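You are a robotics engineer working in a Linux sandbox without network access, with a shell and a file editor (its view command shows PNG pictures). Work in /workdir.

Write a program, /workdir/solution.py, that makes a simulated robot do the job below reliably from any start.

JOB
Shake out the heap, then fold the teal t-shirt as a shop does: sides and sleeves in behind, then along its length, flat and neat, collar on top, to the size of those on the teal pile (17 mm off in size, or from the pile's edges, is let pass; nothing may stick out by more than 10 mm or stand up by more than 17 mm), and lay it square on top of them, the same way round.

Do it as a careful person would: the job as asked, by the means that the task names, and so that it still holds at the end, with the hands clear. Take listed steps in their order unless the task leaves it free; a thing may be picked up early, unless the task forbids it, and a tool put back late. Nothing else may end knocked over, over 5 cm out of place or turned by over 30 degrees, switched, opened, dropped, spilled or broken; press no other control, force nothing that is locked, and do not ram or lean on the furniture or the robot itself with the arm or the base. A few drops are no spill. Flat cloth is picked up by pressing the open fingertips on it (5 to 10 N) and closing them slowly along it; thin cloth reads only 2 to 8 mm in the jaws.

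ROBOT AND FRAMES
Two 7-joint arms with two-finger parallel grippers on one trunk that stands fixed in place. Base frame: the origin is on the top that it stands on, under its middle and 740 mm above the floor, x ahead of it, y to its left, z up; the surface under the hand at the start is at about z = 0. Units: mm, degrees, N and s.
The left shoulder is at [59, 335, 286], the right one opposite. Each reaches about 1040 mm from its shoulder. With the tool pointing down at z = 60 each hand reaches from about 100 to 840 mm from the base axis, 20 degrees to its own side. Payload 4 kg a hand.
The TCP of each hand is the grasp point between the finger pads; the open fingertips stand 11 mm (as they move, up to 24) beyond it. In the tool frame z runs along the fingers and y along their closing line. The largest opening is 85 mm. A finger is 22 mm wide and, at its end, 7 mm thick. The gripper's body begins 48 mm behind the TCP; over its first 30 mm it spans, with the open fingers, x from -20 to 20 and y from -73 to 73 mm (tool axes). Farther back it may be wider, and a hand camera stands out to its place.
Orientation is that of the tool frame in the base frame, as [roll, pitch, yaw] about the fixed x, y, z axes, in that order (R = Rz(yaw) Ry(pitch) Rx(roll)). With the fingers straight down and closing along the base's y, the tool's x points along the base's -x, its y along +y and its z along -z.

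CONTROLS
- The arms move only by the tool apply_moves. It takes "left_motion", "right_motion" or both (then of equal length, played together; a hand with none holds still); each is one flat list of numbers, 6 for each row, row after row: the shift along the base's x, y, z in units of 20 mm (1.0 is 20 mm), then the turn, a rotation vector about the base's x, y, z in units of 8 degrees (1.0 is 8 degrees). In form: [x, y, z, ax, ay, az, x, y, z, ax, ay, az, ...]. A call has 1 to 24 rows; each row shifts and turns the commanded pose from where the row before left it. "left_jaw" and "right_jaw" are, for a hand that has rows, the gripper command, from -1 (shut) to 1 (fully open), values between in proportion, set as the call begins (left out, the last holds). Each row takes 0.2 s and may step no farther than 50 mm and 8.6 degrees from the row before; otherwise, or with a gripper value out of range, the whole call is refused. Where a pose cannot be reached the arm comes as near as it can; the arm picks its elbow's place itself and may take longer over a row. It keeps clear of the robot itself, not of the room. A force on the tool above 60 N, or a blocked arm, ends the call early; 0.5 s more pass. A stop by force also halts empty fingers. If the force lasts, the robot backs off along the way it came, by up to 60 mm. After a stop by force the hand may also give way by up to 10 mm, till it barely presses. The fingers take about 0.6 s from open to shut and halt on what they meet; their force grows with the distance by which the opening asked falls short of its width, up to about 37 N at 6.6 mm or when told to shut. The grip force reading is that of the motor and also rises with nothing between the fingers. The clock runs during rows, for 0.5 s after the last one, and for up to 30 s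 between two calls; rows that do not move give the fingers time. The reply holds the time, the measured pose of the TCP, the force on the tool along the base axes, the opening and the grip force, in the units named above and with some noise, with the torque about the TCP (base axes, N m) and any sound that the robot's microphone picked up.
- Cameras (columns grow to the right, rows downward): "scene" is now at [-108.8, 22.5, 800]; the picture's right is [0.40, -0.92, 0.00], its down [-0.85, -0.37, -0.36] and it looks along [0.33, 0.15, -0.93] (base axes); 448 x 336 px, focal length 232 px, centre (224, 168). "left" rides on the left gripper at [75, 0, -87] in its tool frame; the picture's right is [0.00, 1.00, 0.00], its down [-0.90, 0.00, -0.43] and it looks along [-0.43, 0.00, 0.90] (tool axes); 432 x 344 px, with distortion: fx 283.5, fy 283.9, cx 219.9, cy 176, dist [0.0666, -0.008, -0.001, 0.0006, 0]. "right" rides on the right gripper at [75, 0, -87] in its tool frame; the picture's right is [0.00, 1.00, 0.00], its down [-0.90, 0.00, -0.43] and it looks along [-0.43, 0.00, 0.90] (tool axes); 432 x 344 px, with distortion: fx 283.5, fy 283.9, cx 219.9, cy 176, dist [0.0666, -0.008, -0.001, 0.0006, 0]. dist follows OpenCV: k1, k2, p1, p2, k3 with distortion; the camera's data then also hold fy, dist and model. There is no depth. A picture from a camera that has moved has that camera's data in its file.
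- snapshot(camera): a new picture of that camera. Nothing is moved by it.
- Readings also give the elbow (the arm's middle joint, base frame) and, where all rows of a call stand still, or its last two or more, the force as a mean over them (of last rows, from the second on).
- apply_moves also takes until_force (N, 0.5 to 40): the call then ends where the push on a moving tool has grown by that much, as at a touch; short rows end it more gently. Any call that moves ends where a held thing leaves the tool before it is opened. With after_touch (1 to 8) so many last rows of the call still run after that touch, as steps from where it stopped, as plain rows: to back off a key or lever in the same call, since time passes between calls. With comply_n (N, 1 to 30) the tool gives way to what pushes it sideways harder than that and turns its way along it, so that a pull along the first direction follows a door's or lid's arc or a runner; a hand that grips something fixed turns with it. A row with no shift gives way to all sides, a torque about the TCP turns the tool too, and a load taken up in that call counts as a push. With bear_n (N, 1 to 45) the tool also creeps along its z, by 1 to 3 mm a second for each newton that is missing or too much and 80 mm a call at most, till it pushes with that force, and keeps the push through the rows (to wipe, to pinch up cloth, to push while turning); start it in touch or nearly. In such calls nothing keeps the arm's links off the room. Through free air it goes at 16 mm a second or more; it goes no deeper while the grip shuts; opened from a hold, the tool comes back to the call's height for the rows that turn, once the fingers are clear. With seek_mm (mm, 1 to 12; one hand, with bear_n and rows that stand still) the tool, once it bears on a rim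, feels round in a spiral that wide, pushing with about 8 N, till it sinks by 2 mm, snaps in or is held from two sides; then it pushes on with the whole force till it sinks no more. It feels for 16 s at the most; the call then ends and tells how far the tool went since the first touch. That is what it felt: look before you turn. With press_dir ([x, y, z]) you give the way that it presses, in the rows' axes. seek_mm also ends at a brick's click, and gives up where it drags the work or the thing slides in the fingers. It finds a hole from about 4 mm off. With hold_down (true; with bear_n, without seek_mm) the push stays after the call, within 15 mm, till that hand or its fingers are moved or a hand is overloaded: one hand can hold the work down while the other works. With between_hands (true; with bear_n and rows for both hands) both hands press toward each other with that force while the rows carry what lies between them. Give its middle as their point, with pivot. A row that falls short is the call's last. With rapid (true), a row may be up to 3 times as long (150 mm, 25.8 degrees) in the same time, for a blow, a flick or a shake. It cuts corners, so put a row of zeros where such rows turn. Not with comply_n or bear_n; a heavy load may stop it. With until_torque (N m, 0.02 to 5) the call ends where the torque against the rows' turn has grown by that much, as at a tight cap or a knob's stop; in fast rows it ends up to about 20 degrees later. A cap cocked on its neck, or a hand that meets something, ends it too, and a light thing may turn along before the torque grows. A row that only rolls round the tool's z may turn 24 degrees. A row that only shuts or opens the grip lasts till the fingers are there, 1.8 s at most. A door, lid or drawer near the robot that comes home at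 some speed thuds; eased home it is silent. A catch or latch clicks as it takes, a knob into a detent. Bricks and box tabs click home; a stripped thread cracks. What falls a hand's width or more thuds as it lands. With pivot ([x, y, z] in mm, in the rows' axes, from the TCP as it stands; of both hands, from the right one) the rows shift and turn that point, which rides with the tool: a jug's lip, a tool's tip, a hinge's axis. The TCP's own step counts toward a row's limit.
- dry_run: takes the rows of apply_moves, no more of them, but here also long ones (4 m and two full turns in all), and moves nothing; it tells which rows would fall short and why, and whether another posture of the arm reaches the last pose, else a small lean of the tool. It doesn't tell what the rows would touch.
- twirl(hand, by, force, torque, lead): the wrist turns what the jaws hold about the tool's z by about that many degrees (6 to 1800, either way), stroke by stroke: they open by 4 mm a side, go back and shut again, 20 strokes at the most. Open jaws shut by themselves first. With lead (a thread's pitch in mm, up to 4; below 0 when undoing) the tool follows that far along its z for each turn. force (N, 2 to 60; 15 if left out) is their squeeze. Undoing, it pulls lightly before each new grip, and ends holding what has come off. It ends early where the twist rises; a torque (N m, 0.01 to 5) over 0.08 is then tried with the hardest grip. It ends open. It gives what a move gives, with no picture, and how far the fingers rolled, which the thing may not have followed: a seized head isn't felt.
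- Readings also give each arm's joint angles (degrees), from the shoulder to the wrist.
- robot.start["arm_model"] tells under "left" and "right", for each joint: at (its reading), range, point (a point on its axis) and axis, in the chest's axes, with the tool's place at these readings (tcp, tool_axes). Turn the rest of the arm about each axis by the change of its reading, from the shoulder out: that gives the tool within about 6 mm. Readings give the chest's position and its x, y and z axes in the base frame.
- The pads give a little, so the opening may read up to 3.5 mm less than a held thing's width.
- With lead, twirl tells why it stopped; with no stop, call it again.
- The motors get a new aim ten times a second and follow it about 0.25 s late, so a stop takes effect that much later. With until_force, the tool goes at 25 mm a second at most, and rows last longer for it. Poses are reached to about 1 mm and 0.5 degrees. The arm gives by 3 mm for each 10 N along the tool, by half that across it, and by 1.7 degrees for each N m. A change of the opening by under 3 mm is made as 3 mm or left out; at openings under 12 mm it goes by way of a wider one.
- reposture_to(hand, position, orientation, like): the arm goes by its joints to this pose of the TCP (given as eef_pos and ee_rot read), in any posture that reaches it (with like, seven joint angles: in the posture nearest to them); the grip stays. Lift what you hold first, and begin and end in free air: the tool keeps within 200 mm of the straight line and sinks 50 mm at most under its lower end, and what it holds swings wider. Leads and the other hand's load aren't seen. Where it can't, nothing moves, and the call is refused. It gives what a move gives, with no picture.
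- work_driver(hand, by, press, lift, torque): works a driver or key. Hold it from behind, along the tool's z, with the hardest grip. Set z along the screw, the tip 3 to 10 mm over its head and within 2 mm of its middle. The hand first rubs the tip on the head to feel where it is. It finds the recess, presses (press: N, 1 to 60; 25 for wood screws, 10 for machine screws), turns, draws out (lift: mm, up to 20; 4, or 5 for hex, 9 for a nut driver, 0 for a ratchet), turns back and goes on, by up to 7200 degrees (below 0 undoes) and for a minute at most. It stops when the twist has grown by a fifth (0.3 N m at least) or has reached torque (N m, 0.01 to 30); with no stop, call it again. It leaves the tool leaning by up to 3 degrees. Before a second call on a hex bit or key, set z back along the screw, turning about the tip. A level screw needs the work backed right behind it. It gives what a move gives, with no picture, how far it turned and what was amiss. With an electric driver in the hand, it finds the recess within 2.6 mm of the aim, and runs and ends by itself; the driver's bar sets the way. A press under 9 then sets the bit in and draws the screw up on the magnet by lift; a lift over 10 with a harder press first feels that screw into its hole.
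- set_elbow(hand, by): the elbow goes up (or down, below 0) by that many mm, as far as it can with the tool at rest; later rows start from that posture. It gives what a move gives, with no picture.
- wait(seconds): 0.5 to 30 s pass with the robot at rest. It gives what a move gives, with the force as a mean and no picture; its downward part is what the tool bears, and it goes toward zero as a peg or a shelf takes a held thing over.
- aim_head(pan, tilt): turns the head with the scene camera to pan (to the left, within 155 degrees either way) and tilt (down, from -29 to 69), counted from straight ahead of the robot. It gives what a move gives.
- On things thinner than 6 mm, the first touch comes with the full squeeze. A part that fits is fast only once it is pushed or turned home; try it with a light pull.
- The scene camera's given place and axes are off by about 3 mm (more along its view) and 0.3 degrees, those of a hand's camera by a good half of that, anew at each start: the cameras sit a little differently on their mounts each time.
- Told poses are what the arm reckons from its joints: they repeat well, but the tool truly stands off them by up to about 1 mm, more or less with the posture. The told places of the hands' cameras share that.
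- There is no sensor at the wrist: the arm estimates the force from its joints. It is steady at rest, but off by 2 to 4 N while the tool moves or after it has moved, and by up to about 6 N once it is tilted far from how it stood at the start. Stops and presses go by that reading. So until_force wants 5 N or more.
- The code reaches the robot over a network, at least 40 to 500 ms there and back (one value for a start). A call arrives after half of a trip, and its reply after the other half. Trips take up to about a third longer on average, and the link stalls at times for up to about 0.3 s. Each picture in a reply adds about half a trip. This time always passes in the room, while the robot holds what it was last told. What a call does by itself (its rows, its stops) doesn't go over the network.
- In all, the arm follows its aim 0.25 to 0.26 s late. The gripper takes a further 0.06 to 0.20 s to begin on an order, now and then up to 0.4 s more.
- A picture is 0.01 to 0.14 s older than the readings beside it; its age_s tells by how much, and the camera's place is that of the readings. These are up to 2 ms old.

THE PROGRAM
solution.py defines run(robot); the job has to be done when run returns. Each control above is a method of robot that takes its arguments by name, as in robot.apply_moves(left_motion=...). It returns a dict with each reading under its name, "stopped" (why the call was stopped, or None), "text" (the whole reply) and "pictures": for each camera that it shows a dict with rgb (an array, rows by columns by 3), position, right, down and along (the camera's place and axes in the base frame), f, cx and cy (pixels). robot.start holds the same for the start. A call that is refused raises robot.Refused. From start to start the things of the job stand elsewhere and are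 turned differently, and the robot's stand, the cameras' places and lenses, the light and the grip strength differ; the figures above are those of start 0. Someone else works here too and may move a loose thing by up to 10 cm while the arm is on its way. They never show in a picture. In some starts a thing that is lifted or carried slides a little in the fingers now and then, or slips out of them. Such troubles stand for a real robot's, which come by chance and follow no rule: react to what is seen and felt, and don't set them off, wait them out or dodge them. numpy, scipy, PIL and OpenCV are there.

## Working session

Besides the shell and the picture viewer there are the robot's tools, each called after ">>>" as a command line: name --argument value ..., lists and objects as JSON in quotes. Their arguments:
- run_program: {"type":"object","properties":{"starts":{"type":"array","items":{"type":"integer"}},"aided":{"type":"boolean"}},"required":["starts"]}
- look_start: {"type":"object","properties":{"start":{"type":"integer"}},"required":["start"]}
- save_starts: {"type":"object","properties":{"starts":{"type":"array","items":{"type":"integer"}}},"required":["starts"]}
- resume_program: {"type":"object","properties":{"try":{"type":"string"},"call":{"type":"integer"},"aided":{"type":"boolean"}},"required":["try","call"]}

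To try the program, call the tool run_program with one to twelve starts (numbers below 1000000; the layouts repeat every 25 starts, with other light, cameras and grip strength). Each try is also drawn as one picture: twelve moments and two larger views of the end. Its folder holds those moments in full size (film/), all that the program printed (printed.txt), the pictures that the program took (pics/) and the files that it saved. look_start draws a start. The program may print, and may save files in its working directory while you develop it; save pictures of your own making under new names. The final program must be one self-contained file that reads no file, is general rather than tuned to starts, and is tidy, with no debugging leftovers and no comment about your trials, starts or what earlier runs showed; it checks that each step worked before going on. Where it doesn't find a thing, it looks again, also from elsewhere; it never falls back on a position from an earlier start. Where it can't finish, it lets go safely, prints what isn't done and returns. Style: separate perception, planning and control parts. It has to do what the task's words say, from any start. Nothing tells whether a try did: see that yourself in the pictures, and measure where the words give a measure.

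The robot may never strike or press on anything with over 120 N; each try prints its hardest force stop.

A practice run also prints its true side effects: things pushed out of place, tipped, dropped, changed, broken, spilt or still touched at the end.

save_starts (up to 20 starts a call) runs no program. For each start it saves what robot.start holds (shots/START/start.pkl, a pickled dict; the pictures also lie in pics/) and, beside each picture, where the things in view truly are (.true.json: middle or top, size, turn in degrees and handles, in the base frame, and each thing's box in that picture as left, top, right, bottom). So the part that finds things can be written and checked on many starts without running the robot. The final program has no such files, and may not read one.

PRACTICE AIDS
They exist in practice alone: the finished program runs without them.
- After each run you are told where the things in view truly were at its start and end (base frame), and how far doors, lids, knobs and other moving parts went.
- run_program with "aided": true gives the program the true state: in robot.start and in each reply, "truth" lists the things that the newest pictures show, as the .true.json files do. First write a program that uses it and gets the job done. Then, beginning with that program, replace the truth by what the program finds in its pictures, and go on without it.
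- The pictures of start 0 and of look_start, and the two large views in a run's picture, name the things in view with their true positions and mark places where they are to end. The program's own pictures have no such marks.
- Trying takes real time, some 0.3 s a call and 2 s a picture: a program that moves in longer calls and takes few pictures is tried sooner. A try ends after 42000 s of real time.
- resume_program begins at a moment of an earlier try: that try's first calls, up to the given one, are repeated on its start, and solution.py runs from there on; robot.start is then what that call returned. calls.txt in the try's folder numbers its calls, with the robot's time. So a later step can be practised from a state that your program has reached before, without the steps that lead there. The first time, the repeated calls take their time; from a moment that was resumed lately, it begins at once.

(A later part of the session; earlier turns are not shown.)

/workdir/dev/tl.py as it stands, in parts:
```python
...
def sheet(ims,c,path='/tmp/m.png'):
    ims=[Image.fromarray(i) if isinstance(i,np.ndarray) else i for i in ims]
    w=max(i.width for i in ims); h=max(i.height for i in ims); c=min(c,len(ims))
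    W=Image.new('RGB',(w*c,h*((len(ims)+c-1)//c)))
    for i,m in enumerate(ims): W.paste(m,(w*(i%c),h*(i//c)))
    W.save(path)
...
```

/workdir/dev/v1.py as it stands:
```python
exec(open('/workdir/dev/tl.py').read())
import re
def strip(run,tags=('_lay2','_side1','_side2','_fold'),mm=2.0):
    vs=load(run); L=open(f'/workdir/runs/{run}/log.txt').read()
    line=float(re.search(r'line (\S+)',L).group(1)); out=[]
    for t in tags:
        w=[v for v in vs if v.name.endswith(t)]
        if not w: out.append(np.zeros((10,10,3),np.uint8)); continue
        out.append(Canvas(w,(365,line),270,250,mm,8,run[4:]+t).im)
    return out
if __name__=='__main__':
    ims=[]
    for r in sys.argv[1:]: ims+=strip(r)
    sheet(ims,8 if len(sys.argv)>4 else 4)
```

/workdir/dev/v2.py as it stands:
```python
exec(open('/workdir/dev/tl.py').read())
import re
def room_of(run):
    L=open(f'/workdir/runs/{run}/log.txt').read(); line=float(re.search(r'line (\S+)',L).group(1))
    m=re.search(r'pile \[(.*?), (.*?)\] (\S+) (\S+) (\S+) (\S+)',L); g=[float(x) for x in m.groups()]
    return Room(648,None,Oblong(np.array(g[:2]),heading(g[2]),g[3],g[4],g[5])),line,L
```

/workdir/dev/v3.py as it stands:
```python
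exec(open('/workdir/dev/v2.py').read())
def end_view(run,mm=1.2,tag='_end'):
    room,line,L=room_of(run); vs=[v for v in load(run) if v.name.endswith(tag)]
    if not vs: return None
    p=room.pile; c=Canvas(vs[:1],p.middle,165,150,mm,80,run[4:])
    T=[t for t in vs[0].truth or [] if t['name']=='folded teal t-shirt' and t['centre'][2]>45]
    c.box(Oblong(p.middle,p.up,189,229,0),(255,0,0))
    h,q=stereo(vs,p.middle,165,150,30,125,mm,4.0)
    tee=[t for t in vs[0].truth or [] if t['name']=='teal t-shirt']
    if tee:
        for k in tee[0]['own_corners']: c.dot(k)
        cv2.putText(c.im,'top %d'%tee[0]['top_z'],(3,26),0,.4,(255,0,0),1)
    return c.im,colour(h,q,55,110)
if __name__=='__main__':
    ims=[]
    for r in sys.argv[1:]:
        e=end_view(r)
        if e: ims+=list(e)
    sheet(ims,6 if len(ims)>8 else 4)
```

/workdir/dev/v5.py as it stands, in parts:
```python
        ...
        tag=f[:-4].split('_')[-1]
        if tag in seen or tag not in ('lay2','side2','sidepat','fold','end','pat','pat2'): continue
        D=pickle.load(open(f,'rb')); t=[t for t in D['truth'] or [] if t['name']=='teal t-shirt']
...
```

>>> run_program --starts '[0,1,2,3,4,5,6,7,10,12,13,14]' --aided true

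```text
start 0: the program ran to its end; ended at 342 s after 149 calls; force stops 0; side effects: kids tee is still touched; picture: runs/014_start0/film.png
truly, at the start (base frame, mm): teal t-shirt middle [160.0, 76.0, 32.0], its own corners (two of the hem, then the upper outer ends) [[89.0, 40.0, 1.0], [152.0, 76.0, 1.0], [245.0, 5.0, 1.0], [79.0, 124.0, 1.0]], the middle of its top edge [246.0, 88.0, 5.0], 21% lying open; folded teal t-shirt middle [261.0, 286.0, 52.0], turned -73.0 degrees; folded teal t-shirt middle [273.0, 288.0, 31.0], turned -72.0 degrees; folded teal t-shirt middle [265.0, 293.0, 10.0], turned -75.0 degrees; yellow duster middle [440.0, -420.0, 20.0], its own corners [[502.0, -412.0, 1.0], [578.0, -475.0, 17.0], [341.0, -525.0, 2.0], [389.0, -329.0, 1.0]], 27% lying open
truly, at the end (base frame, mm): teal t-shirt middle [250.0, 286.0, 71.0], its own corners (two of the hem, then the upper outer ends) [[322.0, 346.0, 64.0], [292.0, 223.0, 75.0], [273.0, 249.0, 75.0], [300.0, 401.0, 26.0]], the middle of its top edge [385.0, 298.0, 61.0], 35% lying open; folded teal t-shirt middle [261.0, 286.0, 52.0], turned -73.0 degrees; folded teal t-shirt middle [273.0, 288.0, 31.0], turned -72.0 degrees; folded teal t-shirt middle [265.0, 293.0, 10.0], turned -75.0 degrees
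failed ped in row 17 (left hand): the held thing left the tool; the commanded pose is now the measured one

start 1: the program ran to its end; ended at 409 s after 175 calls; force stops 0; side effects: none; picture: runs/014_start1/film.png
truly, at the start (base frame, mm): teal t-shirt middle [221.0, 181.0, 32.0], its own corners (two of the hem, then the upper outer ends) [[142.0, 186.0, 1.0], [215.0, 185.0, 1.0], [258.0, 77.0, 1.0], [176.0, 264.0, 1.0]], the middle of its top edge [302.0, 148.0, 5.0], 21% lying open; folded teal t-shirt middle [231.0, 576.0, 52.0], turned -97.0 degrees; folded teal t-shirt middle [240.0, 569.0, 31.0], turned -95.0 degrees; folded teal t-shirt middle [235.0, 573.0, 10.0], turned -98.0 degrees; yellow duster middle [440.0, -220.0, 20.0], its own corners [[502.0, -212.0, 1.0], [578.0, -275.0, 17.0], [341.0, -324.0, 2.0], [389.0, -129.0, 1.0]], 27% lying open
truly, at the end (base frame, mm): teal t-shirt middle [205.0, 585.0, 74.0], its own corners (two of the hem, then the upper outer ends) [[302.0, 652.0, 68.0], [278.0, 549.0, 69.0], [229.0, 534.0, 79.0], [230.0, 641.0, 71.0]], the middle of its top edge [327.0, 568.0, 64.0], 29% lying open; folded teal t-shirt middle [231.0, 576.0, 52.0], turned -97.0 degrees; folded teal t-shirt middle [240.0, 569.0, 31.0], turned -95.0 degrees; folded teal t-shirt middle [235.0, 573.0, 10.0], turned -98.0 degrees; leaflet middle [538.0, -620.0, 133.0], turned -90.0 degrees; wooden caddy middle [228.0, -675.0, 35.0], turned -90.0 degrees; sanding block middle [107.0, -475.0, 18.0], turned -90.0 degrees
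done

start 2: the program ran to its end; ended at 358 s after 158 calls; force stops 0; side effects: none; picture: runs/014_start2/film.png
truly, at the start (base frame, mm): teal t-shirt middle [233.0, 33.0, 32.0], its own corners (two of the hem, then the upper outer ends) [[155.0, 20.0, 1.0], [226.0, 36.0, 1.0], [293.0, -59.0, 1.0], [170.0, 104.0, 1.0]], the middle of its top edge [319.0, 20.0, 5.0], 21% lying open; folded teal t-shirt middle [278.0, 344.0, 52.0], turned -95.0 degrees; folded teal t-shirt middle [289.0, 338.0, 31.0], turned -94.0 degrees; folded teal t-shirt middle [283.0, 342.0, 10.0], turned -97.0 degrees
truly, at the end (base frame, mm): teal t-shirt middle [258.0, 335.0, 74.0], its own corners (two of the hem, then the upper outer ends) [[336.0, 400.0, 71.0], [332.0, 300.0, 66.0], [281.0, 271.0, 72.0], [294.0, 365.0, 67.0]], the middle of its top edge [383.0, 318.0, 64.0], 30% lying open; folded teal t-shirt middle [278.0, 344.0, 52.0], turned -95.0 degrees; folded teal t-shirt middle [289.0, 338.0, 31.0], turned -94.0 degrees; folded teal t-shirt middle [283.0, 342.0, 10.0], turned -97.0 degrees; yellow duster middle [440.0, -420.0, 20.0], its own corners [[502.0, -412.0, 1.0], [578.0, -475.0, 17.0], [341.0, -525.0, 2.0], [389.0, -329.0, 1.0]], 27% lying open
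done

start 3: the program ran to its end; ended at 357 s after 149 calls; force stops 0; side effects: none; picture: runs/014_start3/film.png
truly, at the start (base frame, mm): teal t-shirt middle [235.0, 314.0, 32.0], its own corners (two of the hem, then the upper outer ends) [[156.0, 309.0, 1.0], [228.0, 318.0, 1.0], [285.0, 216.0, 1.0], [179.0, 391.0, 1.0]], the middle of its top edge [319.0, 292.0, 5.0], 20% lying open; folded teal t-shirt middle [267.0, 587.0, 52.0], turned -86.0 degrees; folded teal t-shirt middle [280.0, 590.0, 31.0], turned -84.0 degrees; folded teal t-shirt middle [273.0, 593.0, 10.0], turned -87.0 degrees; yellow duster middle [440.0, -170.0, 20.0], its own corners [[502.0, -162.0, 1.0], [578.0, -225.0, 17.0], [341.0, -275.0, 2.0], [389.0, -79.0, 1.0]], 27% lying open
truly, at the end (base frame, mm): teal t-shirt middle [251.0, 589.0, 76.0], its own corners (two of the hem, then the upper outer ends) [[326.0, 675.0, 65.0], [296.0, 557.0, 64.0], [302.0, 529.0, 69.0], [284.0, 636.0, 73.0]], the middle of its top edge [379.0, 578.0, 64.0], 30% lying open; folded teal t-shirt middle [267.0, 587.0, 52.0], turned -86.0 degrees; folded teal t-shirt middle [280.0, 590.0, 31.0], turned -84.0 degrees; folded teal t-shirt middle [273.0, 593.0, 10.0], turned -87.0 degrees; leaflet middle [537.0, -570.0, 133.0], turned -90.0 degrees; wooden caddy middle [228.0, -625.0, 35.0], turned -90.0 degrees; sanding block middle [107.0, -425.0, 18.0], turned -90.0 degrees
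done

start 4: the program ran to its end; ended at 342 s after 152 calls; force stops 0; side effects: kids tee is still touched; picture: runs/014_start4/film.png
truly, at the start (base frame, mm): teal t-shirt middle [151.0, 168.0, 32.0], its own corners (two of the hem, then the upper outer ends) [[74.0, 147.0, 1.0], [144.0, 170.0, 1.0], [219.0, 81.0, 1.0], [82.0, 232.0, 1.0]], the middle of its top edge [238.0, 162.0, 5.0], 21% lying open; folded teal t-shirt middle [293.0, 353.0, 52.0], turned -99.0 degrees; folded teal t-shirt middle [303.0, 344.0, 31.0], turned -98.0 degrees; folded teal t-shirt middle [297.0, 349.0, 10.0], turned -101.0 degrees
truly, at the end (base frame, mm): teal t-shirt middle [305.0, 327.0, 63.0], its own corners (two of the hem, then the upper outer ends) [[423.0, 460.0, 7.0], [202.0, 471.0, 86.0], [196.0, 282.0, 84.0], [445.0, 242.0, 6.0]], the middle of its top edge [329.0, 377.0, 64.0], 44% lying open; folded teal t-shirt middle [293.0, 353.0, 52.0], turned -99.0 degrees; folded teal t-shirt middle [303.0, 344.0, 31.0], turned -98.0 degrees; folded teal t-shirt middle [297.0, 349.0, 10.0], turned -101.0 degrees
failed ^
  File "solution.py", line 811, in go
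    raise Setback(trouble)
<run_path>.Setback: out of reach

start 5: the program ran to its end; ended at 478 s after 184 calls; force stops 0; side effects: none; picture: runs/014_start5/film.png
truly, at the start (base frame, mm): teal t-shirt middle [219.0, 62.0, 32.0], its own corners (two of the hem, then the upper outer ends) [[140.0, 71.0, 1.0], [213.0, 66.0, 1.0], [250.0, -44.0, 1.0], [178.0, 147.0, 1.0]], the middle of its top edge [297.0, 24.0, 5.0], 21% lying open; folded teal t-shirt middle [255.0, 320.0, 52.0], turned -85.0 degrees; folded teal t-shirt middle [268.0, 323.0, 31.0], turned -84.0 degrees; yellow duster middle [440.0, -420.0, 20.0], its own corners [[502.0, -412.0, 1.0], [578.0, -475.0, 17.0], [341.0, -525.0, 2.0], [389.0, -329.0, 1.0]], 27% lying open; folded teal t-shirt middle [261.0, 326.0, 10.0], turned -87.0 degrees
truly, at the end (base frame, mm): teal t-shirt middle [231.0, 313.0, 74.0], its own corners (two of the hem, then the upper outer ends) [[292.0, 379.0, 70.0], [327.0, 274.0, 69.0], [276.0, 276.0, 80.0], [237.0, 338.0, 67.0]], the middle of its top edge [354.0, 333.0, 64.0], 30% lying open; folded teal t-shirt middle [254.0, 324.0, 52.0], turned -85.0 degrees; folded teal t-shirt middle [267.0, 327.0, 31.0], turned -84.0 degrees; folded teal t-shirt middle [261.0, 329.0, 10.0], turned -86.0 degrees; yellow duster middle [440.0, -420.0, 20.0], its own corners [[502.0, -412.0, 1.0], [578.0, -475.0, 17.0], [341.0, -525.0, 2.0], [389.0, -329.0, 1.0]], 27% lying open
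done

start 6: the program ran to its end; ended at 300 s after 151 calls; force stops 0; side effects: none; picture: runs/014_start6/film.png
truly, at the start (base frame, mm): teal t-shirt middle [243.0, 221.0, 32.0], its own corners (two of the hem, then the upper outer ends) [[169.0, 193.0, 1.0], [236.0, 222.0, 1.0], [319.0, 141.0, 1.0], [168.0, 278.0, 1.0]], the middle of its top edge [330.0, 223.0, 5.0], 21% lying open; yellow duster middle [440.0, -220.0, 20.0], its own corners [[502.0, -212.0, 1.0], [578.0, -275.0, 17.0], [341.0, -325.0, 2.0], [389.0, -129.0, 1.0]], 27% lying open; folded teal t-shirt middle [135.0, 564.0, 52.0], turned -75.0 degrees; folded teal t-shirt middle [147.0, 567.0, 31.0], turned -73.0 degrees; folded teal t-shirt middle [140.0, 572.0, 10.0], turned -76.0 degrees
truly, at the end (base frame, mm): teal t-shirt middle [106.0, 555.0, 76.0], its own corners (two of the hem, then the upper outer ends) [[161.0, 659.0, 75.0], [173.0, 537.0, 70.0], [161.0, 501.0, 78.0], [112.0, 619.0, 78.0]], the middle of its top edge [234.0, 574.0, 64.0], 30% lying open; folded teal t-shirt middle [134.0, 569.0, 52.0], turned -77.0 degrees; folded teal t-shirt middle [146.0, 571.0, 31.0], turned -75.0 degrees; folded teal t-shirt middle [140.0, 572.0, 10.0], turned -76.0 degrees
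failed ^
  File "solution.py", line 811, in go
    raise Setback(trouble)
<run_path>.Setback: out of reach

start 7: the program ran to its end; ended at 331 s after 162 calls; force stops 0; side effects: none; picture: runs/014_start7/film.png
truly, at the start (base frame, mm): teal t-shirt middle [219.0, -14.0, 32.0], its own corners (two of the hem, then the upper outer ends) [[148.0, -50.0, 1.0], [211.0, -14.0, 1.0], [304.0, -85.0, 1.0], [138.0, 34.0, 1.0]], the middle of its top edge [305.0, -2.0, 5.0], 20% lying open; yellow duster middle [440.0, -520.0, 20.0], its own corners [[502.0, -512.0, 1.0], [578.0, -575.0, 17.0], [341.0, -624.0, 2.0], [389.0, -429.0, 1.0]], 27% lying open; folded teal t-shirt middle [237.0, 169.0, 52.0], turned -101.0 degrees; folded teal t-shirt middle [246.0, 158.0, 31.0], turned -100.0 degrees; folded teal t-shirt middle [241.0, 166.0, 10.0], turned -103.0 degrees
truly, at the end (base frame, mm): teal t-shirt middle [222.0, 172.0, 73.0], its own corners (two of the hem, then the upper outer ends) [[305.0, 252.0, 33.0], [253.0, 105.0, 65.0], [261.0, 155.0, 70.0], [282.0, 253.0, 72.0]], the middle of its top edge [344.0, 141.0, 64.0], 34% lying open; folded teal t-shirt middle [244.0, 159.0, 31.0], turned -100.0 degrees; folded teal t-shirt middle [239.0, 167.0, 10.0], turned -103.0 degrees; yellow duster middle [440.0, -520.0, 20.0], its own corners [[502.0, -512.0, 1.0], [578.0, -575.0, 17.0], [341.0, -624.0, 2.0], [389.0, -429.0, 1.0]], 27% lying open
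done

start 10: the program ran to its end; ended at 415 s after 184 calls; force stops 0; side effects: none; picture: runs/014_start10/film.png
truly, at the start (base frame, mm): teal t-shirt middle [221.0, 47.0, 32.0], its own corners (two of the hem, then the upper outer ends) [[144.0, 27.0, 1.0], [214.0, 49.0, 1.0], [288.0, -41.0, 1.0], [153.0, 112.0, 1.0]], the middle of its top edge [308.0, 40.0, 5.0], 21% lying open; folded teal t-shirt middle [294.0, 278.0, 52.0], turned -114.0 degrees; folded teal t-shirt middle [301.0, 274.0, 31.0], turned -113.0 degrees; yellow duster middle [440.0, -420.0, 20.0], its own corners [[502.0, -412.0, 1.0], [578.0, -475.0, 17.0], [341.0, -525.0, 2.0], [389.0, -329.0, 1.0]], 27% lying open; folded teal t-shirt middle [297.0, 283.0, 10.0], turned -116.0 degrees
truly, at the end (base frame, mm): teal t-shirt middle [275.0, 279.0, 75.0], its own corners (two of the hem, then the upper outer ends) [[359.0, 306.0, 67.0], [306.0, 218.0, 68.0], [280.0, 224.0, 82.0], [313.0, 288.0, 68.0]], the middle of its top edge [396.0, 226.0, 64.0], 32% lying open; folded teal t-shirt middle [301.0, 274.0, 31.0], turned -113.0 degrees; folded teal t-shirt middle [297.0, 283.0, 10.0], turned -116.0 degrees; yellow duster middle [440.0, -420.0, 20.0], its own corners [[502.0, -412.0, 1.0], [578.0, -475.0, 17.0], [341.0, -525.0, 2.0], [389.0, -329.0, 1.0]], 27% lying open
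done

start 12: the program ran to its end; ended at 437 s after 185 calls; force stops 0; side effects: none; picture: runs/014_start12/film.png
truly, at the start (base frame, mm): teal t-shirt middle [154.0, 80.0, 32.0], its own corners (two of the hem, then the upper outer ends) [[74.0, 81.0, 1.0], [147.0, 84.0, 1.0], [196.0, -22.0, 1.0], [105.0, 161.0, 1.0]], the middle of its top edge [236.0, 51.0, 5.0], 21% lying open; folded teal t-shirt middle [291.0, 313.0, 52.0], turned -103.0 degrees; folded teal t-shirt middle [300.0, 302.0, 31.0], turned -102.0 degrees; folded teal t-shirt middle [295.0, 311.0, 10.0], turned -104.0 degrees; yellow duster middle [440.0, -420.0, 20.0], its own corners [[502.0, -412.0, 1.0], [578.0, -475.0, 17.0], [341.0, -525.0, 2.0], [389.0, -329.0, 1.0]], 27% lying open
truly, at the end (base frame, mm): teal t-shirt middle [262.0, 309.0, 75.0], its own corners (two of the hem, then the upper outer ends) [[347.0, 385.0, 64.0], [308.0, 251.0, 67.0], [286.0, 247.0, 79.0], [297.0, 374.0, 75.0]], the middle of its top edge [387.0, 275.0, 64.0], 31% lying open; folded teal t-shirt middle [291.0, 313.0, 52.0], turned -103.0 degrees; folded teal t-shirt middle [300.0, 302.0, 31.0], turned -102.0 degrees; folded teal t-shirt middle [295.0, 311.0, 10.0], turned -104.0 degrees; yellow duster middle [440.0, -420.0, 20.0], its own corners [[502.0, -412.0, 1.0], [578.0, -475.0, 17.0], [341.0, -525.0, 2.0], [389.0, -329.0, 1.0]], 27% lying open
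done

start 13: the program ran to its end; ended at 265 s after 122 calls; force stops 0; side effects: kids tee is still touched; picture: runs/014_start13/film.png
truly, at the start (base frame, mm): teal t-shirt middle [246.0, 279.0, 32.0], its own corners (two of the hem, then the upper outer ends) [[170.0, 302.0, 1.0], [241.0, 284.0, 1.0], [258.0, 169.0, 1.0], [222.0, 370.0, 1.0]], the middle of its top edge [317.0, 227.0, 5.0], 21% lying open; yellow duster middle [440.0, -220.0, 20.0], its own corners [[502.0, -212.0, 1.0], [578.0, -275.0, 17.0], [341.0, -325.0, 2.0], [389.0, -129.0, 1.0]], 27% lying open; folded teal t-shirt middle [125.0, 548.0, 52.0], turned -71.0 degrees
truly, at the end (base frame, mm): teal t-shirt middle [136.0, 553.0, 86.0], its own corners (two of the hem, then the upper outer ends) [[176.0, 641.0, 71.0], [220.0, 557.0, 67.0], [172.0, 502.0, 76.0], [127.0, 591.0, 68.0]], the middle of its top edge [238.0, 589.0, 37.0], 24% lying open; folded teal t-shirt middle [125.0, 548.0, 52.0], turned -71.0 degrees; folded teal t-shirt middle [135.0, 549.0, 31.0], turned -70.0 degrees; folded teal t-shirt middle [128.0, 554.0, 10.0], turned -73.0 degrees
failed ^
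  File "solution.py", line 811, in go
    raise Setback(trouble)
<run_path>.Setback: out of reach

start 14: the program ran to its end; ended at 318 s after 151 calls; force stops 0; side effects: none; picture: runs/014_start14/film.png
truly, at the start (base frame, mm): teal t-shirt middle [254.0, 244.0, 32.0], its own corners (two of the hem, then the upper outer ends) [[179.0, 272.0, 1.0], [249.0, 250.0, 1.0], [259.0, 134.0, 1.0], [235.0, 337.0, 1.0]], the middle of its top edge [321.0, 189.0, 5.0], 21% lying open; folded teal t-shirt middle [229.0, 592.0, 52.0], turned -59.0 degrees; folded teal t-shirt middle [238.0, 591.0, 31.0], turned -58.0 degrees; yellow duster middle [440.0, -170.0, 20.0], its own corners [[502.0, -162.0, 1.0], [578.0, -225.0, 17.0], [341.0, -274.0, 2.0], [389.0, -79.0, 1.0]], 27% lying open; folded teal t-shirt middle [231.0, 592.0, 10.0], turned -61.0 degrees
truly, at the end (base frame, mm): teal t-shirt middle [209.0, 583.0, 75.0], its own corners (two of the hem, then the upper outer ends) [[231.0, 655.0, 68.0], [262.0, 615.0, 68.0], [251.0, 568.0, 79.0], [214.0, 618.0, 81.0]], the middle of its top edge [324.0, 646.0, 64.0], 30% lying open; folded teal t-shirt middle [229.0, 592.0, 52.0], turned -59.0 degrees; folded teal t-shirt middle [238.0, 591.0, 31.0], turned -58.0 degrees; folded teal t-shirt middle [231.0, 592.0, 10.0], turned -61.0 degrees; leaflet middle [538.0, -570.0, 133.0], turned -90.0 degrees; wooden caddy middle [228.0, -625.0, 35.0], turned -90.0 degrees; sanding block middle [107.0, -425.0, 18.0], turned -90.0 degrees
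done
```

```bash
cd /workdir; S="0 1 2 3 4 5 6 7 10 12 13 14"; sed -i "s/'sidepat','fold'/'sidepat','foldpat','fold'/" dev/v5.py; for s in $S; do echo == $(grep -E "^tune" runs/014_start$s/log.txt| sed -e 's/False/0/g' -e 's/True/1/g') $(grep -E "^(flat|folded)" runs/014_start$s/log.txt | python3 -c "
import sys,re
print(' | '.join(' '.join(re.sub(r'(\d+)\.\d+',r'\1',l.strip()).split()[-2:]) for l in sys.stdin))"); python3 dev/v5.py 014_start$s; done; python3 dev/v1.py 014_start{0,1,2,3,4,5,6,7,10,12,13,14}
```

```text
== tune 1 40.0 1 (22.0, 36.0, 55.0) 8 48 10 432 156 | 426 126 | 427 94 | 428 95 | 203 234 | 205 233
0 lay2[-415,-137 -413,135 -121,175 -120,-157 z37] side2[-413,-66 -398,36 z44] sidepat[-412,-71 -397,36 z39] fold[-68,-35 -64,62 z52] foldpat[-54,-32 -63,62 z41]
== tune 1 57.0 1 (22.0, 36.0, 55.0) 8 48 40 430 158 | 433 125 | 426 87 | 427 88 | 187 217 | 187 219
1 lay2[-423,-145 -412,157 -109,158 -104,-152 z32] side2[-410,-17 -410,40 z44] sidepat[-412,-13 -410,41 z31] fold[-18,-43 -60,36 z53] foldpat[-17,-43 -31,31 z45] end[60,83 50,-22 box -119,-87 103,-74 69,109 -119,83 n 95,4 z96] pat[61,84 50,-21 box -123,-88 102,-75 69,110 -122,84 n 96,4 z93]
== tune 0 40.0 0 (22.0, 36.0, 55.0) 8 48 40 428 158 | 424 125 | 429 87 | 181 229
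2 lay2[-413,-135 -407,143 -118,164 -104,-171 z32] side2[-410,-25 -418,32 z41] fold[-65,-37 -61,34 z56] end[53,61 58,-39 box 100,-106 87,91 -122,77 -118,-96 n 106,-17 z95] pat[53,61 58,-39 box 100,-106 87,91 -124,76 -120,-96 n 107,-17 z94]
== tune 1 57.0 0 (22.0, 36.0, 55.0) 8 48 10 434 158 | 436 129 | 434 93 | 190 222
3 lay2[-408,-127 -412,160 -100,153 -109,-173 z32] side2[-406,-43 -410,36 z37] fold[-20,-50 -25,40 z58] end[65,84 29,-32 box -105,-94 107,-83 90,106 -104,89 n 107,-18 z103] pat[65,84 27,-32 box -107,-95 125,-69 90,107 -105,91 n 111,-17 z98]
== tune 1 40.0 1 (22.0, 36.0, 55.0) 3 56 10 313 108 | 303 102 | 303 102 | 305 102 | 201 264 | 204 266
4 lay2[-135,125 4,42 -45,-211 -183,87 z44] side2[-126,121 -7,32 z46] sidepat[-126,121 -7,30 z45] fold[-70,108 23,-15 z53] foldpat[-70,108 23,-15 z53]
== tune 0 57.0 1 (22.0, 36.0, 55.0) 3 56 40 431 159 | 428 125 | 428 86 | 428 87 | 182 225 | 182 224
5 lay2[-413,-135 -409,158 -99,168 -120,-181 z33] side2[-413,-24 -417,41 z42] sidepat[-412,-21 -415,37 z29] fold[-34,-41 -26,2 z45] foldpat[-33,-41 -26,0 z36] end[44,51 67,-56 box -110,-99 101,-90 75,98 -132,69 n 100,0 z94] pat[43,51 68,-56 box -110,-99 100,-90 75,98 -133,69 n 100,0 z92]
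== tune 1 40.0 0 (14.0, 30.0, 60.0) 3 56 40 431 157 | 429 127 | 429 93 | 187 230
6 lay2[-416,-123 -407,142 -109,147 -122,-146 z32] side2[-406,-53 -399,35 z42] fold[-33,-52 -43,44 z56] end[47,82 31,-40 box -130,-96 95,-95 98,71 -126,84 n 99,-18 z97]
== tune 1 57.0 0 (14.0, 30.0, 60.0) 3 56 10 431 159 | 431 127 | 431 93 | 191 230
7 lay2[-419,-140 -423,158 -107,176 -107,-144 z32] side2[-420,-28 -416,44 z33] fold[-38,-31 -31,52 z60] end[51,95 33,-59 box 105,-102 91,107 -109,90 -108,-98 n 111,-5 z99] pat[51,95 31,-60 box 106,-103 90,108 -109,90 -110,-98 n 113,-6 z93]
== tune 0 40.0 1 (14.0, 30.0, 60.0) 12 50 10 429 160 | 427 125 | 435 92 | 433 93 | 193 228 | 196 228
10 lay2[-426,-148 -410,163 -109,159 -113,-169 z30] side2[-418,-31 -413,29 z36] sidepat[-417,-31 -414,29 z34] fold[-26,-25 -33,42 z44] foldpat[-26,-24 -32,43 z37] end[46,52 34,-50 box 98,-102 100,90 -116,79 -118,-93 n 112,-6 z99] pat[48,52 35,-50 box 100,-103 101,90 -121,78 -121,-93 n 114,-6 z98]
== tune 1 57.0 1 (14.0, 30.0, 60.0) 12 50 40 435 156 | 429 128 | 429 93 | 428 94 | 186 234 | 186 232
12 lay2[-416,-118 -409,146 -110,145 -114,-140 z31] side2[-419,-50 -411,46 z41] sidepat[-417,-51 -411,44 z34] fold[-49,-65 -36,43 z58] foldpat[-41,-69 -34,41 z42] end[38,83 30,-57 box 101,-96 85,86 -128,70 -124,-102 n 102,-16 z98] pat[38,83 31,-57 box 102,-95 85,87 -124,76 -127,-101 n 102,-15 z95]
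== tune 1 40.0 0 (14.0, 30.0, 60.0) 12 50 40 435 156 | 436 126 | 433 90 | 188 228
13 lay2[-423,-128 -409,144 -115,137 -116,-151 z25] side2[-416,-37 -412,32 z38] fold[-33,-49 -26,8 z37]
== tune 0 57.0 0 (14.0, 30.0, 60.0) 12 50 10 429 156 | 427 127 | 426 92 | 192 221
14 lay2[-414,-146 -416,147 -116,164 -97,-159 z34] side2[-412,-25 -407,29 z41] fold[-43,-54 -29,3 z50] end[31,51 39,2 box -111,-94 119,-68 89,89 -122,87 n 108,-1 z103] pat[34,53 40,3 box -112,-95 119,-70 92,89 -123,88 n 109,-3 z97]
```

View /tmp/m.png

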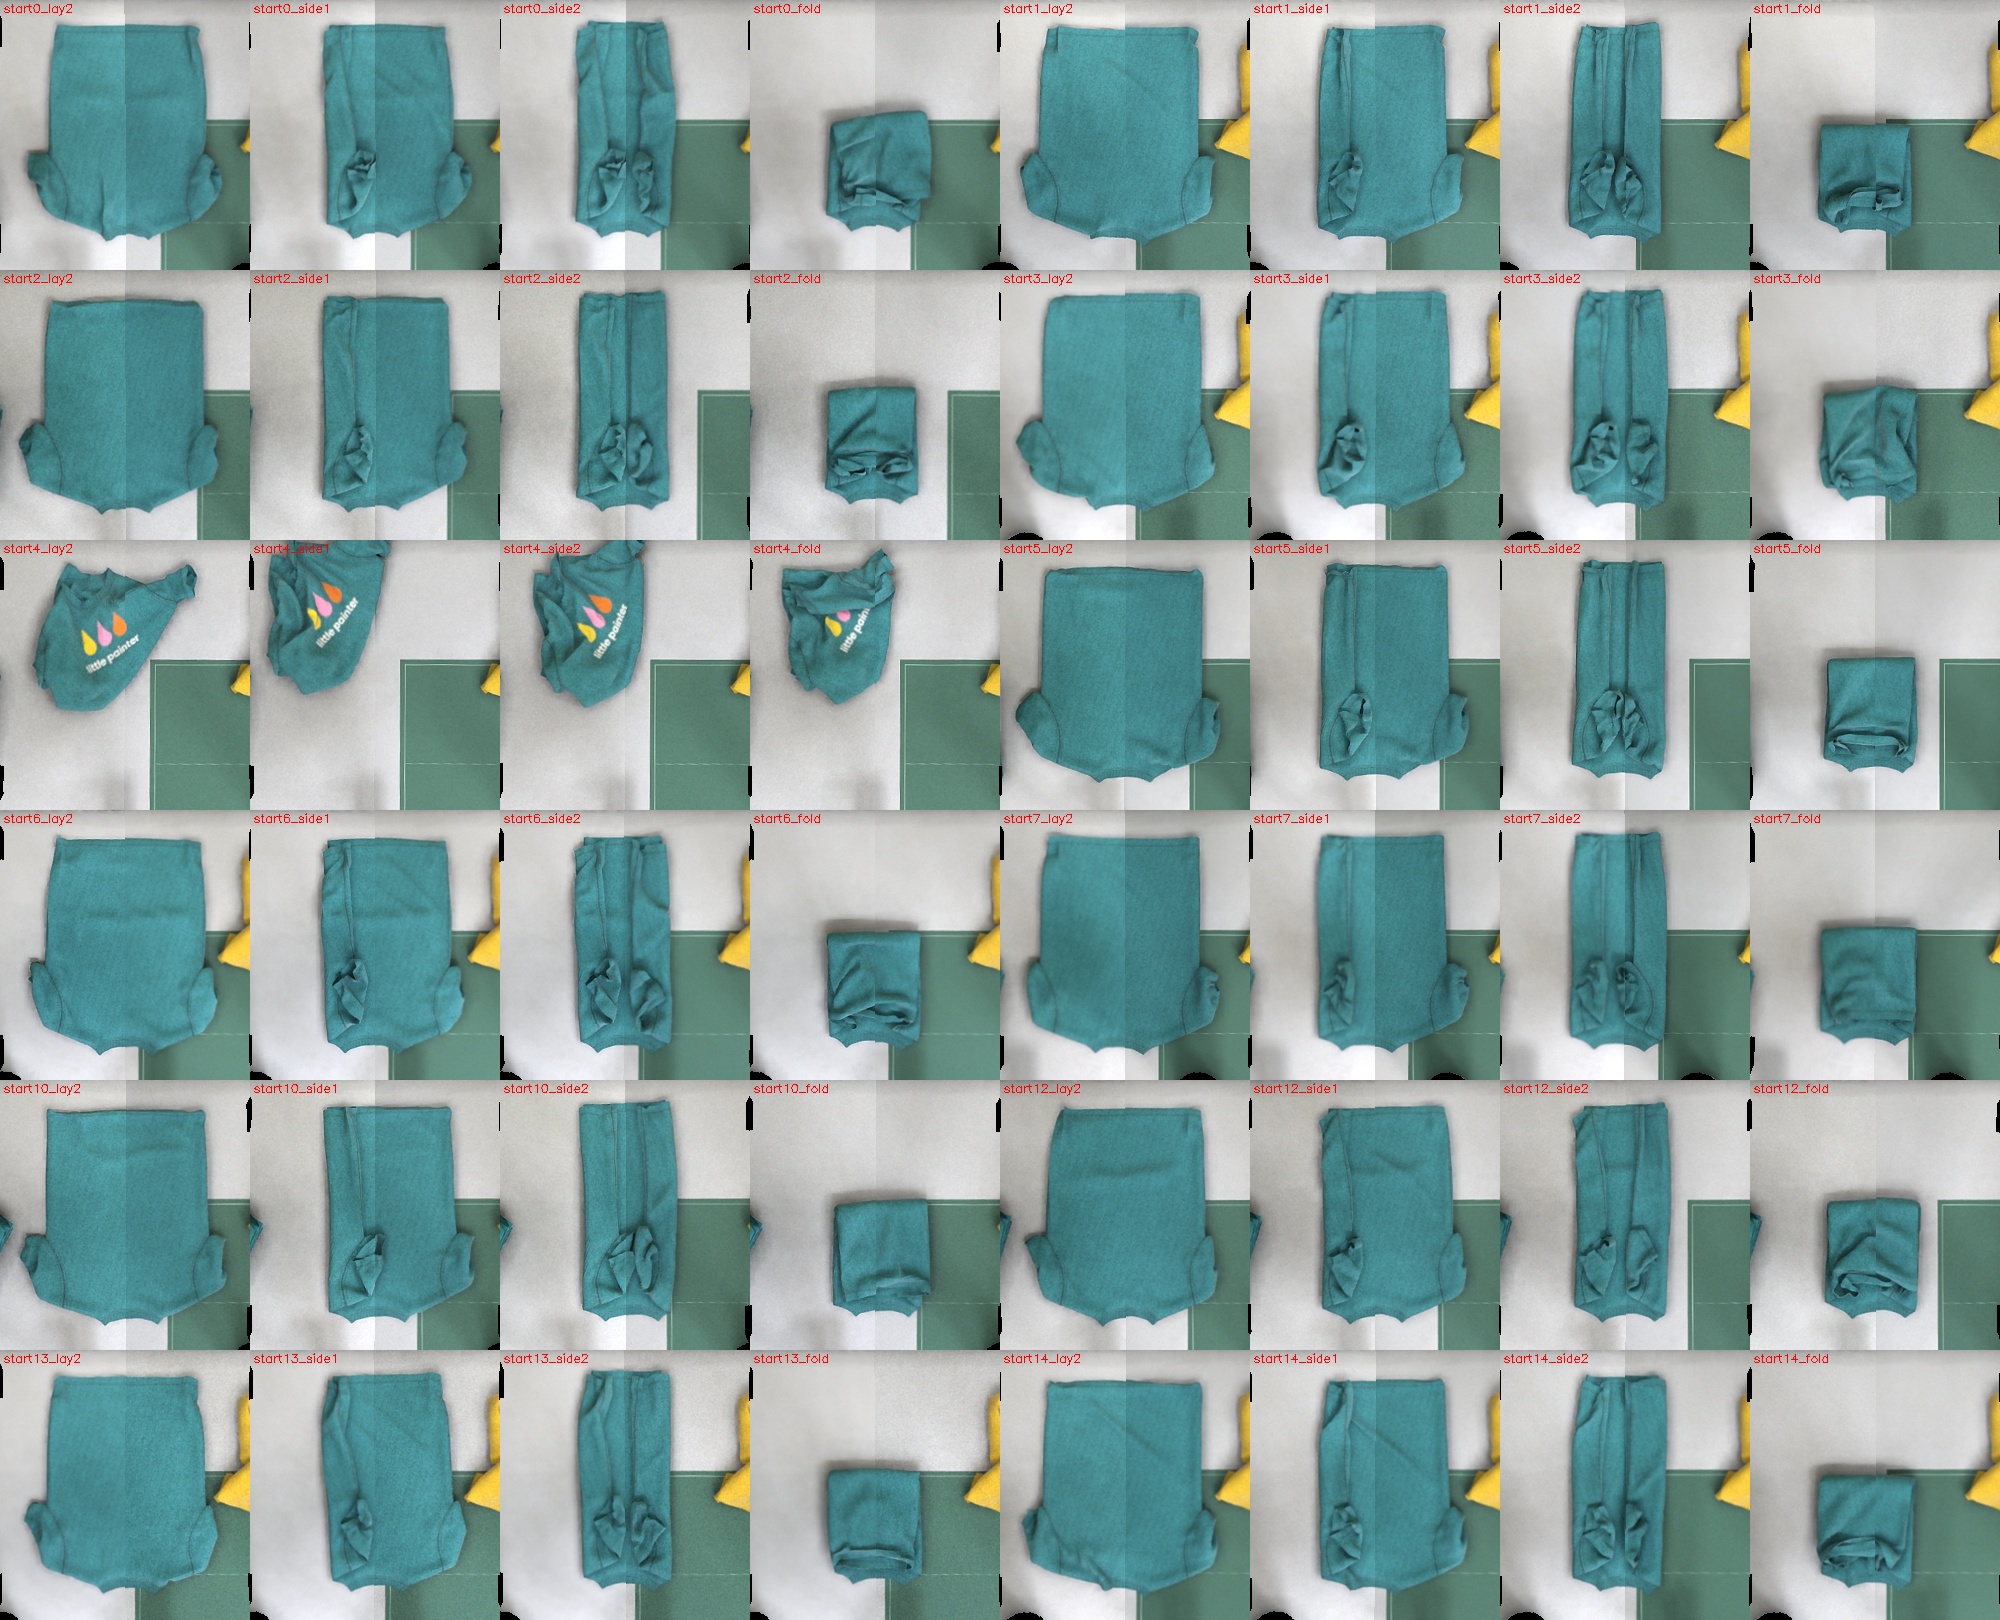

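```bash
cd /workdir; python3 - <<'EOF'
exec(open('/workdir/dev/v3.py').read().split("if __name__")[0])
ims=[]
for s in (1,2,3,5,7,10,12,14):
    r=f'014_start{s}'; a=end_view(r); b=end_view(r,tag='_pat'); ims+=[b[0],a[1],b[1]]
sheet(ims,6)
EOF
for s in 0 6 13; do echo == $s; grep -E "^\[|^transfer" runs/014_start$s/log.txt | cut -c1-330 | tail -$([ $s = 0 ] && echo 7 || echo 8); done; echo == 4;  awk '/_heap/{f=1} /_lay2/{f=0} f' runs/014_start4/log.txt | grep -v snap | cut -c1-200| sed -e 's/ q\[[^]]*\]//g' | tail -26
```

```text
== 0
[143] t=326.4 r=29 L[407, -26, 29] F[-3, 1, 14] w49.1 q[44, 0, -125] | R[396, -156, 29] F[-1, 0, 12] w49.1 q[0, -14, 123]
[144] t=327.2 r=28 L[406, -26, 29] F[-3, 0, 11] w49.1 q[43, 0, -126] | R[396, -156, 29] F[-1, 0, 12] w49.1 q[0, -14, 123]
[145] t=329.1 r=69 L[406, -28, 32] F[-5, -1, 16] w0.9 q[44, 0, -126] | R[398, -156, 32] F[-3, 1, 17] w6.8 q[0, -14, 123]
[146] t=333.6 r=132 L[302, 129, 314] F[-1, -1, 1] w0.9 q[47, 9, -130] | R[311, -3, 315] F[1, 1, 1] w6.8 q[21, -21, 58]
[147] t=335.2 r=38 L[348, 274, 313] F[-1, -1, 0] w0.9 q[29, 26, -101] | R[374, 142, 314] F[0, 0, 0] w6.8 q[39, -19, 44]
[148] t=336.8 r=39 L[388, 397, 313] F[-2, -2, 1] w0.9 q[18, 36, -88] | R[428, 267, 314] F[0, 2, -1] w6.5 q[47, -19, 49]
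[149] t=341.5 r=153 L[143, 319, 101] F[-1, -1, 0] w0.0 q[9, 36, -57] | R[184, 189, 103] F[2, 1, -1] w6.5 q[67, -13, 22]   ! ['stopped in row 17 (left hand): the held thing left the tool; the commanded pose is now the measured one']
== 6
[140] t=291.5 r=3 L[50, 579, 168] F[0, 0, 0] w44.4 q[-24, 75, 90] | R[136, 383, 286] F[1, 0, 1] w33.6 q[70, -2, 33]   ! ['left hand out of reach, approached as far as the arm can: row 1 (row 1: the arm would meet the other arm; short by 24.0 mm and 1.0 degrees)']
[141] t=292.4 r=3 L[52, 580, 167] F[-1, 1, 1] w44.4 q[-24, 75, 90] | R[136, 383, 286] F[1, 0, 1] w33.6 q[70, -2, 33]   ! ['left hand out of reach, approached as far as the arm can: row 1 (row 1: the arm would meet the other arm; short by 42.0 mm and 1.0 degrees)']
[142] t=293.2 r=3 L[52, 580, 167] F[-1, 1, 1] w44.4 q[-24, 75, 90] | R[136, 383, 286] F[1, 0, 1] w33.6 q[70, -2, 33]   ! ['left hand out of reach, approached as far as the arm can: row 1 (row 1: the arm would meet the other arm; short by 34.0 mm and 1.0 degrees)']
[143] t=294.0 r=2 L[52, 580, 167] F[-1, 1, 1] w44.4 q[-24, 75, 90] | R[136, 383, 286] F[1, 1, 1] w33.6 q[70, -2, 33]   ! ['left hand out of reach, approached as far as the arm can: row 1 (row 1: the arm would meet the other arm; short by 39.0 mm and 1.0 degrees)']
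[144] t=294.8 r=2 L[52, 580, 167] F[-1, 1, 1] w44.4 q[-24, 75, 90] | R[136, 383, 286] F[1, 1, 1] w33.6 q[70, -2, 33]   ! ['left hand out of reach, approached as far as the arm can: row 1 (row 1: the arm would meet the other arm; short by 43.0 mm and 1.0 degrees)']
[145] t=297.3 r=6 L[195, 536, 136] F[2, 0, 0] w44.8 q[-23, 38, 54] | R[136, 383, 286] F[1, 0, 1] w33.6 q[70, -2, 33]   ! ['left hand out of reach, approached as far as the arm can: row 5 (row 5: the arm would meet the other arm; short by 23.0 mm and 0.0 degrees)']
[146] t=298.1 r=2 L[192, 544, 138] F[1, 0, -1] w44.4 q[-25, 38, 56] | R[136, 383, 286] F[1, 0, 1] w33.6 q[70, -2, 33]   ! ['left hand out of reach, approached as far as the arm can: row 1 (row 1: the arm would meet the other arm; short by 37.0 mm and 0.0 degrees)']
[147] t=299.5 r=3 L[176, 604, 189] F[1, -1, -1] w44.8 q[-24, 48, 62] | R[136, 383, 286] F[1, 0, 1] w33.6 q[70, -2, 33]   ! ['left hand out of reach, approached as far as the arm can: row 3 (row 3: the arm would meet the other arm; short by 25.0 mm and 0.0 degrees)']
== 13
[115] t=241.8 r=22 L[383, 145, 28] F[-1, 0, 12] w50.7 q[26, 0, -112] | R[388, 15, 31] F[2, -4, 6] w50.3 q[23, -15, 86]
[116] t=248.0 r=263 L[384, 144, 31] F[-1, 0, 16] w9.0 q[26, 0, -112] | R[388, 15, 34] F[3, -2, 9] w8.2 q[23, -15, 86]
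[117] t=252.8 r=164 L[238, 323, 312] F[0, -1, -1] w8.2 q[29, 19, -109] | R[256, 194, 316] F[2, 0, 1] w7.0 q[58, -9, 33]
[118] t=255.1 r=74 L[242, 506, 311] F[1, -2, -1] w8.2 q[28, 56, -80] | R[275, 377, 312] F[2, 0, 2] w7.0 q[68, -7, 32]
[119] t=257.4 r=69 L[244, 662, 309] F[1, -2, 0] w8.2 q[60, 102, -71] | R[290, 535, 309] F[2, -1, 2] w7.0 q[73, -4, 33]
[120] t=259.1 r=44 L[245, 663, 309] F[1, 0, -1] w8.2 q[73, 126, -57] | R[291, 535, 309] F[2, -1, 2] w7.0 q[73, -4, 33]
[121] t=263.9 r=154 L[60, 598, 152] F[1, 0, -1] w8.2 q[47, 136, -27] | R[112, 472, 155] F[2, -2, 3] w6.6 q[75, -15, 31]   ! ['right hand out of reach, approached as far as the arm can: row 13 (row 13: the arm would meet the other arm; short by 8.0 mm and 1.0 degrees)']
[122] t=264.6 r=32 L[44, 592, 137] F[3, -1, 0] w8.2 q[45, 138, -26] | R[110, 472, 154] F[2, 0, 1] w6.6 q[75, -15, 31]   ! ['right hand out of reach, approached as far as the arm can: row 1 (row 1: the arm would meet the other arm; short by 23.0 mm and 4.0 degrees)']
== 4
[34] t=59.0 r=12 L[74, 199, 32] F[-1, 0, 2] w46.4 | R[215, 96, 31] F[0, -1, 1] w46.4
[35] t=60.3 r=32 L[74, 199, 28] F[0, 2, 12] w46.4 | R[216, 96, 26] F[0, -1, 6] w46.4
[36] t=61.1 r=24 L[74, 199, 28] F[0, 2, 12] w46.4 | R[216, 96, 25] F[-1, 0, 8] w46.4
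[37] t=63.6 r=92 L[75, 199, 30] F[3, 1, 17] w5.3 | R[217, 98, 28] F[1, 0, 10] w5.3
[38] t=67.2 r=143 L[379, 85, 441] F[0, 0, 1] w4.1 | R[380, -86, 439] F[0, 0, 0] w4.8
[39] t=70.9 r=119 L[379, 151, 441] F[0, -3, 0] w3.6 | R[379, -151, 439] F[-1, 4, 2] w4.8   ! ["stopped in row 4 (right hand): the force on the tool changed by as much as w
[40] t=73.7 r=96 L[380, 146, 440] F[0, -2, -1] w3.6 | R[380, -146, 441] F[0, 1, -1] w4.8
[41] t=77.7 r=156 L[258, 131, 100] F[-1, 1, 0] w3.6 | R[258, -132, 100] F[0, -2, 0] w4.8
[42] t=79.6 r=37 L[258, 131, 100] F[0, 1, 0] w46.4 | R[258, -131, 100] F[0, -1, 0] w45.6
[43] t=81.0 r=3 L[258, 132, 250] F[0, 0, 1] w46.4 | R[259, -131, 251] F[0, -1, -2] w45.6
[44] t=84.2 r=7 L[361, 159, 395] F[0, 1, 0] w85.2 | R[362, -160, 395] F[0, 0, -2] w85.2
[47] t=90.0 r=11 L[361, 159, 395] F[0, 1, 0] w85.2 | R[360, -158, 395] F[-1, 0, 1] w85.2
hem [361.2, 52.2] [281.6, -179.6] 245.07153329160178
hemgrip 0.0 [343.4, 40.4, 23.0, 161.0, -0.0, 0.0] [274.9, -159.3, 23.0, -199.0, -0.0, 0.0]
[48] t=93.0 r=7 L[344, 42, 222] F[0, 0, 2] w31.6 | R[275, -159, 224] F[0, 1, 1] w31.6
[49] t=95.6 r=5 L[344, 41, 223] F[0, 0, 0] w31.6 | R[274, -159, 224] F[1, 1, 1] w31.6
[50] t=96.6 r=2 L[343, 40, 113] F[-1, 1, 1] w31.6 | R[275, -159, 114] F[-1, 0, 0] w31.6
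[51] t=98.5 r=23 L[344, 40, 33] F[-1, -1, 2] w31.6 | R[274, -159, 33] F[-1, 0, 0] w31.6
[52] t=99.3 r=19 L[345, 39, 27] F[-2, 1, 8] w32.0 | R[274, -159, 27] F[-1, 0, 7] w32.0
[53] t=105.5 r=209 L[345, 39, 28] F[0, 2, 9] w3.2 | R[276, -158, 28] F[-1, 0, 9] w3.6
[54] t=108.5 r=120 L[331, 103, 531] F[0, 0, 0] w2.4 | R[330, -103, 531] F[0, 1, -2] w3.2
[55] t=111.7 r=116 L[330, 103, 530] F[1, 0, 1] w2.4 | R[330, -104, 531] F[-1, 0, -2] w3.2
[56] t=117.9 r=161 L[554, 103, 32] F[0, 2, 1] w2.4 | R[554, -103, 34] F[-1, 0, 0] w3.2
[57] t=119.3 r=30 L[554, 103, 32] F[0, 2, 0] w36.4 | R[554, -103, 34] F[0, -1, 0] w36.4
[58] t=121.4 r=18 L[555, 103, 182] F[0, 0, 1] w36.4 | R[553, -103, 184] F[0, 1, 0] w36.4
[59] t=124.0 r=6 L[360, 158, 396] F[0, 0, 2] w85.2 | R[360, -158, 397] F[-1, -1, -1] w85.2
```

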